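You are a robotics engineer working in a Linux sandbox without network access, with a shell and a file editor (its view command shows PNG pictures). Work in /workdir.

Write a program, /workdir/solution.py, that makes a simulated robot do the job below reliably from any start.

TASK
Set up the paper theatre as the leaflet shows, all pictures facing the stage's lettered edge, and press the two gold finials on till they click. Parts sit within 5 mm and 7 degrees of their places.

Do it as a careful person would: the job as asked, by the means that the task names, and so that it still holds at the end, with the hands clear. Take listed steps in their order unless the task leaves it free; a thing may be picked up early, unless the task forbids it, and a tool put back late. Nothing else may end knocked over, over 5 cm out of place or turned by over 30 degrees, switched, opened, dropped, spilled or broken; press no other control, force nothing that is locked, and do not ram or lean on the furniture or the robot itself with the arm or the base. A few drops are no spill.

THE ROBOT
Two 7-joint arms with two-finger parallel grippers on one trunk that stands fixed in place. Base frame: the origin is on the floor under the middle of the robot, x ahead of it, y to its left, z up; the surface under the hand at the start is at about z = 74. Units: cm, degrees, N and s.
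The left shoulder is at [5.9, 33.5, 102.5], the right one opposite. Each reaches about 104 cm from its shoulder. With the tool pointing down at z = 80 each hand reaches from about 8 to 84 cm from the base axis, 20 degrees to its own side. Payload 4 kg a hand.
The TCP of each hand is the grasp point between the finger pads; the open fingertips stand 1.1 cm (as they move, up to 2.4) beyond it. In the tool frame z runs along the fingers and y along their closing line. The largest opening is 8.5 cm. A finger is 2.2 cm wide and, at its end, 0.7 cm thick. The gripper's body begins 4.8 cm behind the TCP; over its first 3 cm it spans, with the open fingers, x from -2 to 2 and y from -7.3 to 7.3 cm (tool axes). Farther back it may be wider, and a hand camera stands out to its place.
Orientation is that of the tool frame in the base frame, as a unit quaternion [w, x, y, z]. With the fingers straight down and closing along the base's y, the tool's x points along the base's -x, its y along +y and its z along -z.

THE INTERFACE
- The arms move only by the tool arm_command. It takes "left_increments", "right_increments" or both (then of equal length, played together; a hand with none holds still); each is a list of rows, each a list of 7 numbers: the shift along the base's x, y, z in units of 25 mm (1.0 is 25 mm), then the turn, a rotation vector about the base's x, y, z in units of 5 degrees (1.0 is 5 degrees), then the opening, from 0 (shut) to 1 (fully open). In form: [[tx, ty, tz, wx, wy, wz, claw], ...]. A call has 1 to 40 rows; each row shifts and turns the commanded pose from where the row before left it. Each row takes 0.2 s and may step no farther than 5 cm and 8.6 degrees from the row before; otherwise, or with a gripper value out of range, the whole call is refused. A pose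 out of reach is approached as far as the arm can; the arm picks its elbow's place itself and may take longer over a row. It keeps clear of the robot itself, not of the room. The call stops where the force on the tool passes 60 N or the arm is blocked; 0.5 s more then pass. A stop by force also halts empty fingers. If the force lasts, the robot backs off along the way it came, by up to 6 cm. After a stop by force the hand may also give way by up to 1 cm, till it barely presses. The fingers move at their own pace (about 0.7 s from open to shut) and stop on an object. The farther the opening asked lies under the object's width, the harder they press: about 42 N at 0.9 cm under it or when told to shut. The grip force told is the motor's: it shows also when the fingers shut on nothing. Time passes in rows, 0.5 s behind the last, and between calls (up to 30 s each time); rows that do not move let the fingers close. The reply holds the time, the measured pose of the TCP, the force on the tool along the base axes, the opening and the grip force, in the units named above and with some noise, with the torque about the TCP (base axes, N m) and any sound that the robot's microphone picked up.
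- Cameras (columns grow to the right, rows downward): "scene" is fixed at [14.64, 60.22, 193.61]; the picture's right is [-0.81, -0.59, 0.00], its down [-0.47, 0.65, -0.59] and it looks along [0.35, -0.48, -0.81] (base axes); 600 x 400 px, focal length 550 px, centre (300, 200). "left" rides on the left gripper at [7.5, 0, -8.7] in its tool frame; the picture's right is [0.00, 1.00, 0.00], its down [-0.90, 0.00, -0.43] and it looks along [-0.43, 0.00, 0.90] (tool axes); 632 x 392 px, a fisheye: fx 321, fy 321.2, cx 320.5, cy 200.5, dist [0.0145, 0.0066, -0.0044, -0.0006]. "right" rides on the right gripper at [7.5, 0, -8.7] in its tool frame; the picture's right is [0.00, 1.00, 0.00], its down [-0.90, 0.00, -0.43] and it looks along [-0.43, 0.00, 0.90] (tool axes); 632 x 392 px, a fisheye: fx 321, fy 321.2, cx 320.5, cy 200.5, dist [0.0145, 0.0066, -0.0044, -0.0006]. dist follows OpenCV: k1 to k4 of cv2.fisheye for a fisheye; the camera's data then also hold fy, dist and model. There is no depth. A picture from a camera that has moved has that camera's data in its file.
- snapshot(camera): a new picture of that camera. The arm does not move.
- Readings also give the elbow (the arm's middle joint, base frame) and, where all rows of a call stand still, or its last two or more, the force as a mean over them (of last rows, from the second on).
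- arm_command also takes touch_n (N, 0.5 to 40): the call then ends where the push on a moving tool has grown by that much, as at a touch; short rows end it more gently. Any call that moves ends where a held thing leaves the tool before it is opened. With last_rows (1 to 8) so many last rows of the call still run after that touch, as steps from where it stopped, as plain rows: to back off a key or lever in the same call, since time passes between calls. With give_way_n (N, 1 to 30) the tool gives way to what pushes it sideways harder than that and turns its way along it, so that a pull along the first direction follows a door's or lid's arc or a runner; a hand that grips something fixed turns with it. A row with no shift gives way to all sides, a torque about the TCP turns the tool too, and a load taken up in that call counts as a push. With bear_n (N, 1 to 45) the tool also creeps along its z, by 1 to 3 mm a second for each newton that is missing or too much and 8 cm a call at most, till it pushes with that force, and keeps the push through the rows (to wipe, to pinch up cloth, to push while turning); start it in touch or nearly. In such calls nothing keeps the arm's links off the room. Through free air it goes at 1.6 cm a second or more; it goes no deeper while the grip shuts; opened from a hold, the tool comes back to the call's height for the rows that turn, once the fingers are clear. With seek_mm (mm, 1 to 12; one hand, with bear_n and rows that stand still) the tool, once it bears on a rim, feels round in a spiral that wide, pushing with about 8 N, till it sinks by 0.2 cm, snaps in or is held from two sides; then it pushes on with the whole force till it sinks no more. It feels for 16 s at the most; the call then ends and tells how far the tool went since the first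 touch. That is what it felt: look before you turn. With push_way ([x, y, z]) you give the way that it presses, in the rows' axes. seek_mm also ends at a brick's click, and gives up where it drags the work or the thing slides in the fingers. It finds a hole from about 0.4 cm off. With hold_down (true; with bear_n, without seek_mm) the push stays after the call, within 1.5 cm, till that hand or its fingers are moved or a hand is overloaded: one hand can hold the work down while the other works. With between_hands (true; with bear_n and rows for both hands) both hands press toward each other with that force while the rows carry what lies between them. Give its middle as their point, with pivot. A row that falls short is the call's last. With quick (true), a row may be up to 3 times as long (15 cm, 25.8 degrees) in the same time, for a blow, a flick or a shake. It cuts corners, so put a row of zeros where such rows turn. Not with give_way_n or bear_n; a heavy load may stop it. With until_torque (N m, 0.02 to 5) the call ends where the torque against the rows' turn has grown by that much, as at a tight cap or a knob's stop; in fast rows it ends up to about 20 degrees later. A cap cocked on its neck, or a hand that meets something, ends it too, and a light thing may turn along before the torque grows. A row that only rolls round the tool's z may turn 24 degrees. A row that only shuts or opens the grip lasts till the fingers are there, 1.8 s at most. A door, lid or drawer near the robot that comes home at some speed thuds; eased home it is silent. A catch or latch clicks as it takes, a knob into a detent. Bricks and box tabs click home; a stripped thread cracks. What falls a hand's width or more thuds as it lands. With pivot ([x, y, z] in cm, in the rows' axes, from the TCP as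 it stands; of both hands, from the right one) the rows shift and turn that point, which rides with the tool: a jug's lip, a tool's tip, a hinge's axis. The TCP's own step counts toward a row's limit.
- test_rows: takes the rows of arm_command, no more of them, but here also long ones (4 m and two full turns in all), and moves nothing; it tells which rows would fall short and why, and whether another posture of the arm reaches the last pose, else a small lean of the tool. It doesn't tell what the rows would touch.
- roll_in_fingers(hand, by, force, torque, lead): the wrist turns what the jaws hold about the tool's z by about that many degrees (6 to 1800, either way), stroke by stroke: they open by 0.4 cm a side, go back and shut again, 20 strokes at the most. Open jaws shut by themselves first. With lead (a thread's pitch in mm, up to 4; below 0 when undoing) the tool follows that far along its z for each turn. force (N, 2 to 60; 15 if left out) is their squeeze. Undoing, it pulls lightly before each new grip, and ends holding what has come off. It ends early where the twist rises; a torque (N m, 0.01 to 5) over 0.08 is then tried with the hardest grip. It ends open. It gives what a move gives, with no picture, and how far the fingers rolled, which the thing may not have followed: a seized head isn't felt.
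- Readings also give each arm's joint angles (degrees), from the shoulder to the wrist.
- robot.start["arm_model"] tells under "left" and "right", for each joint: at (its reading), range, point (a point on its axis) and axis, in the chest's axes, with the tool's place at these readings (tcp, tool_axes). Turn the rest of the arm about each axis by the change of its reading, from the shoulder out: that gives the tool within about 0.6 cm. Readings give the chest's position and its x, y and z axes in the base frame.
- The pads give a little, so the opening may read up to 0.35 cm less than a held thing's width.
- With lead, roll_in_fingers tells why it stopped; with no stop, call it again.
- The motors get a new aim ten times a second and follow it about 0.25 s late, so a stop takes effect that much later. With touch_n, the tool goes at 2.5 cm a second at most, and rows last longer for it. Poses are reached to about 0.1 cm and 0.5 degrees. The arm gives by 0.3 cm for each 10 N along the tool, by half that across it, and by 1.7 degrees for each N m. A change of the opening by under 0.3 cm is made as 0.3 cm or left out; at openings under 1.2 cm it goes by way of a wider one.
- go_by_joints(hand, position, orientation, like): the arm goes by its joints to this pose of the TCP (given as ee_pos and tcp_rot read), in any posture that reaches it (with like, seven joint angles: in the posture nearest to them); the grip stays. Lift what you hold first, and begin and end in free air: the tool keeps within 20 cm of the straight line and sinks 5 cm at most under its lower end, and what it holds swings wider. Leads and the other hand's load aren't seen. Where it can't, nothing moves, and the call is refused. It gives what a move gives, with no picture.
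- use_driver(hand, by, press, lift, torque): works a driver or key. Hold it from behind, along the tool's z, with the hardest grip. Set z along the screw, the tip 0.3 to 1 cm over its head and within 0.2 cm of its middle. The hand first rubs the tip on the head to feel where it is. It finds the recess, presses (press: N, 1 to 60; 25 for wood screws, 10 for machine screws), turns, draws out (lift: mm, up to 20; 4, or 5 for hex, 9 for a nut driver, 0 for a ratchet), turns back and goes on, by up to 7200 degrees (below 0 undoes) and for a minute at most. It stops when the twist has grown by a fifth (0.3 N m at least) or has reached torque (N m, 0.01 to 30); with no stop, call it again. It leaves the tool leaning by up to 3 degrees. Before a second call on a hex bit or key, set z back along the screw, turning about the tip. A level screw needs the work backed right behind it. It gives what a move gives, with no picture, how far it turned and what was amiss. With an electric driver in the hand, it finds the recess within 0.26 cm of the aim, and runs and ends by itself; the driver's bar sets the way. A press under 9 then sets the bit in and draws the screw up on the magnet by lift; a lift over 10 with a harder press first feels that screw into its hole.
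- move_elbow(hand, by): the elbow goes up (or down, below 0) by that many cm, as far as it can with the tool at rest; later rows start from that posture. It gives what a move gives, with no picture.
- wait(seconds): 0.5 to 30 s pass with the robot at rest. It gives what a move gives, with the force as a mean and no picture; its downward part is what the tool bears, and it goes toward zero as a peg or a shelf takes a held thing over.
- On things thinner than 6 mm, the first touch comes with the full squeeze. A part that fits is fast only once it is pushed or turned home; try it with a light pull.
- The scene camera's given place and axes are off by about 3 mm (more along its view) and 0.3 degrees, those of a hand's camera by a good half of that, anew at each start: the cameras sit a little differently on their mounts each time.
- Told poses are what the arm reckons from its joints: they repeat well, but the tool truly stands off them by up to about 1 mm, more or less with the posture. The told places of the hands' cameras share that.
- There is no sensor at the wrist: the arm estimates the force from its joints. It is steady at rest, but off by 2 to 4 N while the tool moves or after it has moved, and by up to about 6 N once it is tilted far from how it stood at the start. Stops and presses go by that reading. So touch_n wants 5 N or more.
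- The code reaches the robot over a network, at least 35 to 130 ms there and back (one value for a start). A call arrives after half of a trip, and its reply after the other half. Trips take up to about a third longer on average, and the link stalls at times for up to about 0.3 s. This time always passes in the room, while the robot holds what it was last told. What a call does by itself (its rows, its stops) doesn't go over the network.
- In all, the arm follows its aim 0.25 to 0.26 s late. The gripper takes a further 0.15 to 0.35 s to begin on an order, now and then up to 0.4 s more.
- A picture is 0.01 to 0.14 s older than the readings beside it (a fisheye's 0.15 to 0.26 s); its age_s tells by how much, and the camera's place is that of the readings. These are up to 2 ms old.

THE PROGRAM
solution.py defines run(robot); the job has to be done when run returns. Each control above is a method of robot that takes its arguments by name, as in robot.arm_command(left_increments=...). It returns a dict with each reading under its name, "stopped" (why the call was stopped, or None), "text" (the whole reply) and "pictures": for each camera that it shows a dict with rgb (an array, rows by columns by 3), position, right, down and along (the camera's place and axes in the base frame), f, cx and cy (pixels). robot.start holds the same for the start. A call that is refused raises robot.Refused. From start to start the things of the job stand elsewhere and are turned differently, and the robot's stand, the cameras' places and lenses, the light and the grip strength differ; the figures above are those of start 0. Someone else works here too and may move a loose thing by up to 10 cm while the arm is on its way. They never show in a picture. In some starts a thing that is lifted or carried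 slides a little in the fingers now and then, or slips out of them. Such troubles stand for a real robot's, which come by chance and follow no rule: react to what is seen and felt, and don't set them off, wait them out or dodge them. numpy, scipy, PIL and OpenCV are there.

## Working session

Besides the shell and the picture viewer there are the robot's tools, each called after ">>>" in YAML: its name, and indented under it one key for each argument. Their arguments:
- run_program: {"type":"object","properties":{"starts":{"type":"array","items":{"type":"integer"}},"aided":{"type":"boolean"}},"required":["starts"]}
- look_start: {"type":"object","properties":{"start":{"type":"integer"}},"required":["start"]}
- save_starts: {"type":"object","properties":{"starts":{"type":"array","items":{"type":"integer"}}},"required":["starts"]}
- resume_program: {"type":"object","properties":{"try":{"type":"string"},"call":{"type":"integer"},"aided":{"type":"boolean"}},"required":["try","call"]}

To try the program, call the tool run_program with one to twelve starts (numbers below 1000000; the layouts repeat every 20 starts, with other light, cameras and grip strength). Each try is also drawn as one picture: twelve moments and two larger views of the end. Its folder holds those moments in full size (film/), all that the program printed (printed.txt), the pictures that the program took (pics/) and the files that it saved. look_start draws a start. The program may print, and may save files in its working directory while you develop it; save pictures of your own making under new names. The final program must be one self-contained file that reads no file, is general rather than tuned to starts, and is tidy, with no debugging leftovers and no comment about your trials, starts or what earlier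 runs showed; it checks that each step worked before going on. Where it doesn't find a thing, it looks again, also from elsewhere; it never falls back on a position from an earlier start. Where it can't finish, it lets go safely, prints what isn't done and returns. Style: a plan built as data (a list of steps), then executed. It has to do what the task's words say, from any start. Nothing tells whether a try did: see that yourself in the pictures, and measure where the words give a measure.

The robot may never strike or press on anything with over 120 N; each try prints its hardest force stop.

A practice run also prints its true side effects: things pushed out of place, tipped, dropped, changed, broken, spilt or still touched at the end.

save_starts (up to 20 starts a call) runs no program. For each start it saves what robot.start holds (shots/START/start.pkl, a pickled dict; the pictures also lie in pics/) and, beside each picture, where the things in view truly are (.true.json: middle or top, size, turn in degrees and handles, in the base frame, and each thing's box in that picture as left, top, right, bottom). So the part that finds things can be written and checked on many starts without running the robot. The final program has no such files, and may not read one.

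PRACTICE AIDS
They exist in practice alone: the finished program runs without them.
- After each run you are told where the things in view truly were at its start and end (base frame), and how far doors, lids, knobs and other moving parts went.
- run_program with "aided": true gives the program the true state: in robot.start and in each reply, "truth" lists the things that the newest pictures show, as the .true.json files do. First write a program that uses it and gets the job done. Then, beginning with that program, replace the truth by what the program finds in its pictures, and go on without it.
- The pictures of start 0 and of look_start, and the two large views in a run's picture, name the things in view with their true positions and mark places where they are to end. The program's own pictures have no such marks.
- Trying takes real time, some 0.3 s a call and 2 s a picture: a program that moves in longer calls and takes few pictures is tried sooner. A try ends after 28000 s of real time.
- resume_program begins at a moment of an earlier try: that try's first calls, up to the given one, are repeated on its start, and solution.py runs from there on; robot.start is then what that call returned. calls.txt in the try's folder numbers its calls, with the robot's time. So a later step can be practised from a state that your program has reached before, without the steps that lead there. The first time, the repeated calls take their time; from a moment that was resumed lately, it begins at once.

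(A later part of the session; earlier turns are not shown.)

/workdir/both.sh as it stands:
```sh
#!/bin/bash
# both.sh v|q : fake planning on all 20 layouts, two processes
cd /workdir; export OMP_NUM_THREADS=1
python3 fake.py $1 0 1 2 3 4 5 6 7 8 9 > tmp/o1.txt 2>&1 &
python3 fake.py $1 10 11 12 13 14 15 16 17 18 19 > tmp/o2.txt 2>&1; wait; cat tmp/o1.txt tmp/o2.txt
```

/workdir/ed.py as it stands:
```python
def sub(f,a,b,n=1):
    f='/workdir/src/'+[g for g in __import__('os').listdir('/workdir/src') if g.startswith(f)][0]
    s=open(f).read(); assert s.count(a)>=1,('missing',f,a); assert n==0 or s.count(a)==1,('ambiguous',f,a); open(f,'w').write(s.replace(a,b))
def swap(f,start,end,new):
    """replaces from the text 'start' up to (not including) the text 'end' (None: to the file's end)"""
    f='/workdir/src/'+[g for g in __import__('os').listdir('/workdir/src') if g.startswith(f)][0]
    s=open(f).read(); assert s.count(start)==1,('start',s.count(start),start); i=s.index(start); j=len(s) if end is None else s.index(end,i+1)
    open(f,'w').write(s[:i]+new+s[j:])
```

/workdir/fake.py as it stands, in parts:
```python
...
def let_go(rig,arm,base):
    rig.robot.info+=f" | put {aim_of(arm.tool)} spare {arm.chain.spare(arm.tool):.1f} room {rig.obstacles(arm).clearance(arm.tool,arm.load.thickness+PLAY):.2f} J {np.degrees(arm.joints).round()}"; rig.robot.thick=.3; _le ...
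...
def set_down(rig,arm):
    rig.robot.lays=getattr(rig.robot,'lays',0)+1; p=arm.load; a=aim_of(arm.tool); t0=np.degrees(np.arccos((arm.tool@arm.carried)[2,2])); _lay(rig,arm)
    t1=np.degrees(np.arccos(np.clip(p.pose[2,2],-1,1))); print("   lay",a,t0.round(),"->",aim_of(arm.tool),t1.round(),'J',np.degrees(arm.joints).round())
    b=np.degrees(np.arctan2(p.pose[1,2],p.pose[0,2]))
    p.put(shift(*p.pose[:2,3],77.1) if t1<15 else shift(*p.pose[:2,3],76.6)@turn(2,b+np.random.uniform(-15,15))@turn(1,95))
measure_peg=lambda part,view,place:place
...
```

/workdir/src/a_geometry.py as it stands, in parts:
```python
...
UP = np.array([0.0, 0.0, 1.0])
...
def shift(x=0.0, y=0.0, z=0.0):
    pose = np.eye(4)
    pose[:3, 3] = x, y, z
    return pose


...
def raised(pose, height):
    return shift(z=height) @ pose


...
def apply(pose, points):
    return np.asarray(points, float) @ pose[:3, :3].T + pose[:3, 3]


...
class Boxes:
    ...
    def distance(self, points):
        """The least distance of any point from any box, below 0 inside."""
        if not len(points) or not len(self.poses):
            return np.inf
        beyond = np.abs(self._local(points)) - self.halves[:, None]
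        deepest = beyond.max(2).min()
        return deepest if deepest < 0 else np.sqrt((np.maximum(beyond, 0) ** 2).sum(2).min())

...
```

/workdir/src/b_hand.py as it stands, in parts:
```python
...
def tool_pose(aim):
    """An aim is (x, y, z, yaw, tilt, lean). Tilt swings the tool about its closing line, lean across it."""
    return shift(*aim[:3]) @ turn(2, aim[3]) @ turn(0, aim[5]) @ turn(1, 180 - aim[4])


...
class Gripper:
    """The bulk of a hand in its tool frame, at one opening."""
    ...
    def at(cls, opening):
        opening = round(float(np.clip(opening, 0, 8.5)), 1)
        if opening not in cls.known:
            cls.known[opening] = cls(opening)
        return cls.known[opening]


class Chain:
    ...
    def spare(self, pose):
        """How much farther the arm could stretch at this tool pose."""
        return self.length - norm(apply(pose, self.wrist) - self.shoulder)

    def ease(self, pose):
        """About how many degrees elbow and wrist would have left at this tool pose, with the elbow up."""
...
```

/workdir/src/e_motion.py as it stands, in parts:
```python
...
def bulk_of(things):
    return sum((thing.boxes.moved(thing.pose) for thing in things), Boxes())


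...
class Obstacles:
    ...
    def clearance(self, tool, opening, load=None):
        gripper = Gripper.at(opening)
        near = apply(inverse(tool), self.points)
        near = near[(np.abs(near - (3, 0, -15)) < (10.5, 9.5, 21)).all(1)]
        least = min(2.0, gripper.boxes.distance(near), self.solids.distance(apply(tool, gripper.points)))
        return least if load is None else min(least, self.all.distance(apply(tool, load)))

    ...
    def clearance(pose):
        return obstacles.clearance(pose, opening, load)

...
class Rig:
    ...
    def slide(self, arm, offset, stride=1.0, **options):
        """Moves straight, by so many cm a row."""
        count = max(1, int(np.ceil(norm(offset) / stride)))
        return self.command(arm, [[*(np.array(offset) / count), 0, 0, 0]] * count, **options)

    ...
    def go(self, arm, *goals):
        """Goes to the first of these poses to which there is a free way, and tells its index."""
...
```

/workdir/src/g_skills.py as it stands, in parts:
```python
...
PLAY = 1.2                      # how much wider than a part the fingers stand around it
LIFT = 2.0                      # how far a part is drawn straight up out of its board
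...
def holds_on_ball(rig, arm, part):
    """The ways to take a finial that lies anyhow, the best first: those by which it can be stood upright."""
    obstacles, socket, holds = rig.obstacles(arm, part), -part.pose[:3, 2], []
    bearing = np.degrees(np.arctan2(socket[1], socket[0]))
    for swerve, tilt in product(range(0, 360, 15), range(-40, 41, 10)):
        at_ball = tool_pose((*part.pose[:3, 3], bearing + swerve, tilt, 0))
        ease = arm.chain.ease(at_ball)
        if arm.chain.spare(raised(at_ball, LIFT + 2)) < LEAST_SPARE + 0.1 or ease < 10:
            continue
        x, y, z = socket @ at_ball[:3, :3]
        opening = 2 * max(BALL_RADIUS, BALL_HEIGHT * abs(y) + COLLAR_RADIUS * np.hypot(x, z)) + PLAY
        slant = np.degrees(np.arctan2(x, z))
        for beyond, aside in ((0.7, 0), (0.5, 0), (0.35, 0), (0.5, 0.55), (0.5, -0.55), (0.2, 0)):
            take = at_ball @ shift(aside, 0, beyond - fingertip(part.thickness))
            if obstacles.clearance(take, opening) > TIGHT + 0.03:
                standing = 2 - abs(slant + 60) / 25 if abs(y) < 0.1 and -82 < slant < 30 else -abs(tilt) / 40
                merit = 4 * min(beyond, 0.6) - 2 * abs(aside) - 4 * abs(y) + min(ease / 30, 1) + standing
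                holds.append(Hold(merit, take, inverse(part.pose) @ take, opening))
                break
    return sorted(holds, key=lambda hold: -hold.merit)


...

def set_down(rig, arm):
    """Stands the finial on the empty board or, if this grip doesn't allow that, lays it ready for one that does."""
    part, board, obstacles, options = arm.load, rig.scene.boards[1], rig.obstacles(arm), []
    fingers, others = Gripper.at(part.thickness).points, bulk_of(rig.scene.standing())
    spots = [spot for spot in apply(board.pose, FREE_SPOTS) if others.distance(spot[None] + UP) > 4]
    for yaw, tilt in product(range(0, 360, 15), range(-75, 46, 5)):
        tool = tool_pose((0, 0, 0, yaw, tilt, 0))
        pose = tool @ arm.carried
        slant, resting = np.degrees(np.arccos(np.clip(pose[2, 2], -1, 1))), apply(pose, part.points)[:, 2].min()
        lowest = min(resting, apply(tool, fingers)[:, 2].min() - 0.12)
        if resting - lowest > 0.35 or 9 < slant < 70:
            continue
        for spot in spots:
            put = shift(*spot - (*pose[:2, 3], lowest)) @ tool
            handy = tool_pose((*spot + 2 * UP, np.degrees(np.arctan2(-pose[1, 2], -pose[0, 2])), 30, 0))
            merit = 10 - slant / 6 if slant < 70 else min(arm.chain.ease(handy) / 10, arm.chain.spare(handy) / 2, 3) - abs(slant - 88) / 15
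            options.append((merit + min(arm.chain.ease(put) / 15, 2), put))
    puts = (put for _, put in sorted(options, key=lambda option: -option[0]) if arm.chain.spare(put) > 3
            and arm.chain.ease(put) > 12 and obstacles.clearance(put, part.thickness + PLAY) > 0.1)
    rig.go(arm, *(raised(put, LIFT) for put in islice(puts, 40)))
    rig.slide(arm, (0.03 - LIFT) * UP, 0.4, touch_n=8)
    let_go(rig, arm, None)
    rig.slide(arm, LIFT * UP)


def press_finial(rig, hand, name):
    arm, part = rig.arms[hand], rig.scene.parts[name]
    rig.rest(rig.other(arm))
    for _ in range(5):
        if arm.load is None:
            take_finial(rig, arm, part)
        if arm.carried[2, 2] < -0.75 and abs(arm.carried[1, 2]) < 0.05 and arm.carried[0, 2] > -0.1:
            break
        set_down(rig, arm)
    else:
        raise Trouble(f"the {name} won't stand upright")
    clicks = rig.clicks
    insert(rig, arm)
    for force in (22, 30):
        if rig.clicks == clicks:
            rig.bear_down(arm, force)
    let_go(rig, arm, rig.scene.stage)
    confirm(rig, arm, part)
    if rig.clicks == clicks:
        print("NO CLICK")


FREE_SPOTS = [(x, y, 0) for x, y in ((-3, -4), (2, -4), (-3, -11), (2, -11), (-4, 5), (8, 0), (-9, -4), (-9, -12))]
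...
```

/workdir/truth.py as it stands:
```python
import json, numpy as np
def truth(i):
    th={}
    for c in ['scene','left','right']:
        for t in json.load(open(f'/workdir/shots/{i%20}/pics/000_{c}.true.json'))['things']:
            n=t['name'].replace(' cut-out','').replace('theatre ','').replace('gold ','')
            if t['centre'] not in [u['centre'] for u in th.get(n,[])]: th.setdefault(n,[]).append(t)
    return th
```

```bash
cd /workdir && cat > tmp/e.py <<'E'
from ed import *
sub('g','for swerve, tilt in product(range(0, 360, 15), range(-40, 41, 10)):','for swerve, tilt in product(range(0, 360, 15), (-50, -40, -25, -12, 0, 12, 25, 32, 39)):')
sub('g','standing = 2 - abs(slant + 60) / 25 if abs(y) < 0.1 and -82 < slant < 30 else -abs(tilt) / 40','standing = 4 - abs(slant) / 30 if abs(y) < 0.1 and -68 < slant < 50 else -abs(tilt) / 40')
swap('g','def set_down(rig, arm):','def press_finial','''def set_down(rig, arm):
    """Stands the finial on the empty board or, if this grip doesn't allow that, lays it ready for one that does."""
    part, chain, obstacles = arm.load, arm.chain, rig.obstacles(arm)
    fingers, others = Gripper.at(part.thickness).points, bulk_of(rig.scene.standing())
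    spots = [spot for spot in apply(rig.scene.boards[1].pose, FREE_SPOTS) if others.distance(spot[None] + UP) > 4]

    @cache
    def handiness(index, bearing):
        grips = [tool_pose((*spots[index] + 2.5 * UP, bearing + off, 35, 0)) for off in (-15, 15)]
        return min(min(chain.ease(grip) / 10, chain.spare(grip) / 3, 3) - 3 * (obstacles.clearance(grip, 3.4) < 0.3) for grip in grips)

    standing, lying = [], []
    for yaw, tilt in product(range(0, 360, 15), range(-55, 41, 5)):
        tool = tool_pose((0, 0, 0, yaw, tilt, 0))
        pose = tool @ arm.carried
        slant, resting = np.degrees(np.arccos(np.clip(pose[2, 2], -1, 1))), apply(pose, part.points)[:, 2].min()
        lowest, bearing = min(resting, apply(tool, fingers)[:, 2].min() - 0.12), np.degrees(np.arctan2(-pose[1, 2], -pose[0, 2]))
        for index, spot in enumerate(spots if resting - lowest < 0.35 and not 16 < slant < 70 else ()):
            put = shift(*spot - (*pose[:2, 3], lowest)) @ tool
            merit = min(chain.ease(put) / 15, 2.5) - abs(tilt) / 20
            if slant < 70:
                standing.append((merit - slant / 15, put))
            else:
                lying.append((merit - abs(slant - 88) / 10 + handiness(index, 15 * round(bearing / 15)), put))
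    puts = [islice((put for _, put in sorted(options, key=lambda option: -option[0]) if chain.spare(put) > 3
                    and chain.ease(put) > 12 and obstacles.clearance(put, part.thickness + PLAY) > 0.1), 20) for options in (standing, lying)]
    rig.go(arm, *(raised(put, LIFT) for put in (*puts[0], *puts[1])))
    rig.slide(arm, (0.03 - LIFT) * UP, 0.4, touch_n=8)
    let_go(rig, arm, None)
    rig.slide(arm, LIFT * UP)


''')
E
PYTHONPATH=$PYTHONPATH:/workdir python3 tmp/e.py && sed -i 's/if t1<15 else/if t1<20 else/' fake.py && time FIRST=16 ./both.sh v > tmp/o.txt; grep "start\|TROU" tmp/o.txt | cut -c1-170; grep "lay \[" tmp/o.txt | cut -c1-150 | awk 'NR%2==0'
```

```text
   TROUBLE ['right', 'second finial'] the right hand has no free way take [ 66.3 -52.2  76.7 -89.9  12.    0. ] grip z-1.5 spare 11.8 room 0.32
start 0: robot 123 s, cpu 21 s, snaps 22 elbows 1 lays 2 ["['right', 'second finial']: the right hand has no free way"]
start 1: robot 191 s, cpu 16 s, snaps 30 elbows 3 lays 3 []
   TROUBLE ['right', 'first finial'] the first finial won't stand upright take [  61.6  -42.3   78.2 -119.7   39.     0. ] grip z1.1 spare 7.6 room 0.26 | put [ 49.7 -35.
   TROUBLE ['right', 'second finial'] the second finial won't stand upright take [ 61.  -43.4  78.3  49.4   0.    0. ] grip z-0.1 spare 17.0 room 0.39 | put [ 61.1 -43.3 
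start 2: robot 268 s, cpu 24 s, snaps 41 elbows 2 lays 10 ["['right', 'first finial']: the first finial won't stand upright", "['right', 'second finial']: the second fini
   TROUBLE ['right', 'first finial'] the first finial won't stand upright take [ 65.3 -40.5  78.3  46.4   0.    0. ] grip z-0.1 spare 13.1 room 0.39 | put [ 65.4 -40.4  7
start 3: robot 224 s, cpu 14 s, snaps 34 elbows 2 lays 6 ["['right', 'first finial']: the first finial won't stand upright"]
start 4: robot 230 s, cpu 15 s, snaps 36 elbows 1 lays 5 []
start 5: robot 150 s, cpu 11 s, snaps 27 elbows 1 lays 2 []
start 6: robot 207 s, cpu 13 s, snaps 33 elbows 1 lays 4 []
   TROUBLE ['right', 'first finial'] the first finial won't stand upright take [  65.3  -40.5   78.3 -107.1    0.     0. ] grip z-0.1 spare 13.4 room 0.39 | put [ 61.3 -2
start 7: robot 211 s, cpu 13 s, snaps 34 elbows 1 lays 6 ["['right', 'first finial']: the first finial won't stand upright"]
   TROUBLE ['right', 'first finial'] the first finial won't stand upright take [ 61.6 -42.3  78.3  59.5   0.    0. ] grip z-0.1 spare 16.5 room 0.39 | put [ 61.7 -42.2  7
start 8: robot 179 s, cpu 13 s, snaps 31 elbows 1 lays 5 ["['right', 'first finial']: the first finial won't stand upright"]
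   TROUBLE ['right', 'first finial'] the first finial won't stand upright take [ 64.7 -43.1  78.3  65.9   0.    0. ] grip z-0.1 spare 13.4 room 0.39 | put [ 64.7 -43.   7
start 9: robot 199 s, cpu 29 s, snaps 34 elbows 1 lays 6 ["['right', 'first finial']: the first finial won't stand upright"]
start 10: robot 176 s, cpu 26 s, snaps 30 elbows 1 lays 3 []
start 11: robot 234 s, cpu 31 s, snaps 36 elbows 1 lays 5 []
start 12: robot 150 s, cpu 18 s, snaps 27 elbows 0 lays 2 []
start 13: robot 242 s, cpu 20 s, snaps 36 elbows 1 lays 5 []
start 14: robot 236 s, cpu 16 s, snaps 36 elbows 1 lays 5 []
   TROUBLE ['right', 'first finial'] the first finial won't stand upright take [ 65.4 -46.2  78.3  66.1   0.    0. ] grip z-0.1 spare 12.2 room 0.39 | put [ 65.5 -46.   7
start 15: robot 205 s, cpu 11 s, snaps 34 elbows 1 lays 6 ["['right', 'first finial']: the first finial won't stand upright"]
start 16: robot 190 s, cpu 19 s, snaps 30 elbows 1 lays 3 []
   TROUBLE ['right', 'second finial'] the second finial won't stand upright take [ 63.4 -40.7  78.3  55.3   0.    0. ] grip z-0.1 spare 15.0 room 0.39 | put [ 63.5 -40.5 
start 17: robot 224 s, cpu 16 s, snaps 37 elbows 1 lays 7 ["['right', 'second finial']: the second finial won't stand upright"]
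start 18: robot 131 s, cpu 16 s, snaps 24 elbows 1 lays 1 []
   TROUBLE ['right', 'second finial'] the second finial won't stand upright take [ 67.1 -45.5  78.3  48.5   0.    0. ] grip z-0.1 spare 10.7 room 0.39 | put [ 67.2 -45.3 
start 19: robot 199 s, cpu 17 s, snaps 34 elbows 1 lays 6 ["['right', 'second finial']: the second finial won't stand upright"]
   lay [ 49.9 -25.9  80.3 -29.9  32.   -0. ] 95.0 -> [ 50.8 -32.7  80.3 105.  -55.   -0. ] 8.0 J [ 73.  78.  70. 106. -22.  41. -84.]
   lay [  58.7  -32.6   80.2 -114.7   39.     0. ] 95.0 -> [ 62.8 -42.9  80.3  90.  -55.    0. ] 1.0 J [ 43.  77.  62.  76.  -7.  57. -97.]
   lay [ 61.  -43.4  80.3  55.3   0.    0. ] 95.0 -> [ 61.1 -43.3  80.4  60.   -5.    0. ] 90.0 J [   2.   50.   20.   78.  -12.   56. -102.]
   lay [  61.   -43.4   80.3 -108.5    0.    -0. ] 95.0 -> [ 61.  -43.6  80.4  75.    5.   -0. ] 90.0 J [ -8.  48.  10.  81. -16.  53. -80.]
   lay [ 65.1 -24.6  80.4  18.3  -0.   -0. ] 95.0 -> [ 61.1 -43.3  80.4  60.   -5.   -0. ] 90.0 J [  -8.   49.    1.   78.    5.   55. -114.]
   lay [ 61.  -43.4  80.3  69.1   0.   -0. ] 95.0 -> [ 61.1 -43.3  80.4  60.   -5.   -0. ] 90.0 J [  -6.   49.    4.   78.    2.   55. -113.]
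   lay [ 61.  -43.4  80.3  49.4   0.    0. ] 95.0 -> [ 61.1 -43.3  80.4  60.   -5.   -0. ] 90.0 J [  -5.   49.    7.   78.   -1.   55. -111.]
   lay [ 65.3 -40.5  80.3  61.5   0.    0. ] 95.0 -> [ 65.4 -40.4  80.4  60.   -5.    0. ] 90.0 J [ 13.  58.  39.  68. -30.  66. -95.]
   lay [ 61.3 -29.5  80.3 -86.1   0.   -0. ] 95.0 -> [ 65.4 -40.4  80.4  60.   -5.    0. ] 90.0 J [ 13.  58.  40.  68. -31.  66. -95.]
   lay [ 57.5 -35.   80.6 168.1  32.    0. ] 95.0 -> [ 65.3 -38.6  79.9  90.  -55.    0. ] 8.0 J [  36.   73.   41.   65.   15.   66. -113.]
   lay [ 62.  -22.2  80.4  79.9  -0.    0. ] 95.0 -> [ 61.9 -25.5  80.4 105.    5.    0. ] 90.0 J [ -3.  50. -14.  78.   7.  54. -86.]
   lay [ 61.8 -25.4  80.3 -87.9   0.    0. ] 95.0 -> [ 61.9 -25.2  80.4  75.   -5.    0. ] 90.0 J [  10.   50.   -0.   76.    6.   56. -118.]
   lay [  71.7  -27.1   80.3 -100.1   32.    -0. ] 95.0 -> [ 64.9 -40.2  80.3  90.  -55.    0. ] 8.0 J [  37.   73.   46.   68.   11.   63. -110.]
   lay [ 60.  -21.7  80.3 141.4  32.   -0. ] 95.0 -> [ 59.6 -34.2  80.3  90.  -55.    0. ] 8.0 J [ 54.  81.  69.  76. -16.  65. -96.]
   lay [ 63.5 -41.8  80.3  55.    0.   -0. ] 95.0 -> [ 63.6 -41.7  80.4  60.   -5.   -0. ] 90.0 J [  -5.   52.    3.   72.    3.   59. -115.]
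   lay [ 74.4 -47.1  79.  -92.5   0.   -0. ] 128.0 -> [ 64.9 -38.9  80.1 105.  -40.    0. ] 103.0 J [ 47.  75.  72.  85. -37.  48. -60.]
   lay [ 65.3 -40.5  80.3  67.    0.    0. ] 95.0 -> [ 65.4 -40.4  80.4  60.   -5.    0. ] 90.0 J [  -4.   54.    2.   67.    3.   61. -117.]
   lay [  65.3  -40.5   80.3 -107.1    0.     0. ] 95.0 -> [ 61.3 -29.6  80.4  90.    5.   -0. ] 90.0 J [ -6.  48. -11.  82.   4.  51. -94.]
   lay [ 49.6 -46.5  80.4 134.4   0.    0. ] 92.0 -> [ 61.7 -42.2  80.4  60.   -5.    0. ] 87.0 J [ 15.  55.  43.  78. -33.  62. -89.]
   lay [ 61.6 -42.3  80.3  59.5  -0.    0. ] 95.0 -> [ 61.7 -42.2  80.4  60.   -5.    0. ] 90.0 J [   3.   50.   19.   77.  -12.   57. -103.]
   lay [ 61.6 -42.3  80.3  59.5  -0.    0. ] 95.0 -> [ 61.7 -42.2  80.4  60.   -5.   -0. ] 90.0 J [   3.   50.   20.   77.  -12.   57. -103.]
   lay [ 64.7 -43.1  80.3  45.2   0.    0. ] 95.0 -> [ 64.7 -43.   80.4  60.   -5.    0. ] 90.0 J [ 10.  57.  37.  69. -28.  65. -94.]
   lay [ 64.7 -43.1  80.3  46.1   0.    0. ] 95.0 -> [ 64.7 -43.   80.4  60.   -5.    0. ] 90.0 J [ 10.  57.  37.  69. -29.  65. -94.]
   lay [ 49.8 -28.7  80.2  97.7  39.    0. ] 95.0 -> [ 64.7 -41.7  80.4  90.  -50.   -0. ] 6.0 J [ 39.  73.  55.  71.  -4.  59. -98.]
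   lay [ 55.4 -31.2  80.4  64.9  -0.    0. ] 95.0 -> [ 58.3 -42.1  80.4  75.    5.    0. ] 90.0 J [-11.  45.   4.  88. -10.  48. -85.]
   lay [ 69.3 -18.6  80.4  64.9  -0.   -0. ] 95.0 -> [ 60.4 -31.6  80.4  90.    5.   -0. ] 90.0 J [  8.  47.  17.  85. -22.  52. -72.]
   lay [ 59.9 -32.4  80.3  64.2  32.   -0. ] 95.0 -> [ 52.9 -24.9  80.4 105.  -55.   -0. ] 8.0 J [  63.   65.   42.   92.   17.   54. -122.]
   lay [ 60.3 -32.5  80.3  84.8  32.    0. ] 95.0 -> [ 52.9 -24.9  80.4 105.  -55.   -0. ] 8.0 J [  68.   69.   53.   93.    4.   52. -111.]
   lay [ 71.  -28.2  80.2 100.   39.   -0. ] 95.0 -> [ 60.9 -28.2  80.2 -90.  -55.   -0. ] 1.0 J [-34.  67. -26.  74. -30.  66. 127.]
   lay [ 64.8 -27.6  80.4   5.   -0.    0. ] 95.0 -> [ 61.1 -42.5  80.4  60.   -5.    0. ] 90.0 J [  6.  51.  26.  79. -18.  57. -99.]
   lay [  61.   -42.7   80.3 -111.3    0.    -0. ] 95.0 -> [ 61.  -42.8  80.4  75.    5.   -0. ] 90.0 J [ -4.  48.  16.  81. -21.  53. -77.]
   lay [ 58.8 -28.6  80.4   5.   -0.    0. ] 95.0 -> [ 59.8 -27.2  80.4  75.   -5.    0. ] 90.0 J [ 36.  56.  52.  83. -41.  63. -82.]
   lay [ 86.6 -35.   78.6 -24.4  25.    0. ] 90.0 -> [ 52.8 -27.6  80.3  90.   25.   -0. ] 90.0 J [-29.  47. -31. 100.  -4.  40. -80.]
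   lay [  60.   -31.2   80.2 -113.9   39.     0. ] 95.0 -> [ 63.  -36.9  80.3  90.  -55.    0. ] 1.0 J [  31.   67.   23.   69.   33.   70. -126.]
   lay [ 65.4 -46.2  80.3  71.8   0.   -0. ] 95.0 -> [ 65.5 -46.   80.4  60.   -5.    0. ] 90.0 J [  -3.   55.   15.   65.   -8.   62. -104.]
   lay [ 65.4 -46.2  80.3  63.7   0.   -0. ] 95.0 -> [ 65.5 -46.   80.4  60.   -5.    0. ] 90.0 J [  -3.   55.   16.   65.  -10.   63. -103.]
   lay [ 52.  -36.4  80.3 -99.6  32.    0. ] 95.0 -> [ 65.4 -44.6  80.3  90.  -55.    0. ] 8.0 J [  37.   76.   55.   70.    2.   58. -101.]
   lay [  58.9  -36.3   80.2 -107.4   39.     0. ] 95.0 -> [ 50.4 -32.2  80.3 105.  -55.    0. ] 1.0 J [ 74.  79.  71. 106. -23.  42. -84.]
   lay [ 66.3 -24.5  80.4 106.1   0.   -0. ] 95.0 -> [ 58.3 -35.7  80.4  75.    5.   -0. ] 90.0 J [ -1.  44.   8.  90. -15.  47. -88.]
   lay [ 67.4 -44.1  80.4  54.1  -0.   -0. ] 95.0 -> [ 63.5 -40.5  80.4  60.   -5.   -0. ] 90.0 J [  -1.   51.    8.   73.   -2.   58. -113.]
   lay [ 63.4 -40.7  80.3  46.7   0.    0. ] 95.0 -> [ 63.5 -40.5  80.4  60.   -5.   -0. ] 90.0 J [  -0.   51.   10.   73.   -3.   58. -112.]
   lay [ 63.4 -40.7  80.3  55.3   0.   -0. ] 95.0 -> [ 63.5 -40.5  80.4  60.   -5.   -0. ] 90.0 J [   0.   52.   11.   73.   -4.   58. -111.]
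   lay [  56.3  -28.2   80.3 -144.9   32.    -0. ] 95.0 -> [ 67.1 -43.9  80.3  90.  -55.    0. ] 8.0 J [ 37.  79.  60.  64.  -6.  62. -97.]
   lay [ 67.1 -45.5  80.3  55.3   0.    0. ] 95.0 -> [ 67.2 -45.3  80.4  60.   -5.    0. ] 90.0 J [ -12.   57.   -7.   60.   12.   65. -117.]
   lay [ 67.1 -45.5  80.3  60.1   0.   -0. ] 95.0 -> [ 67.2 -45.3  80.4  60.   -5.   -0. ] 90.0 J [ -12.   57.   -6.   60.   10.   65. -116.]
real	3m13.254s
user	6m1.077s
sys	0m1.270s
```

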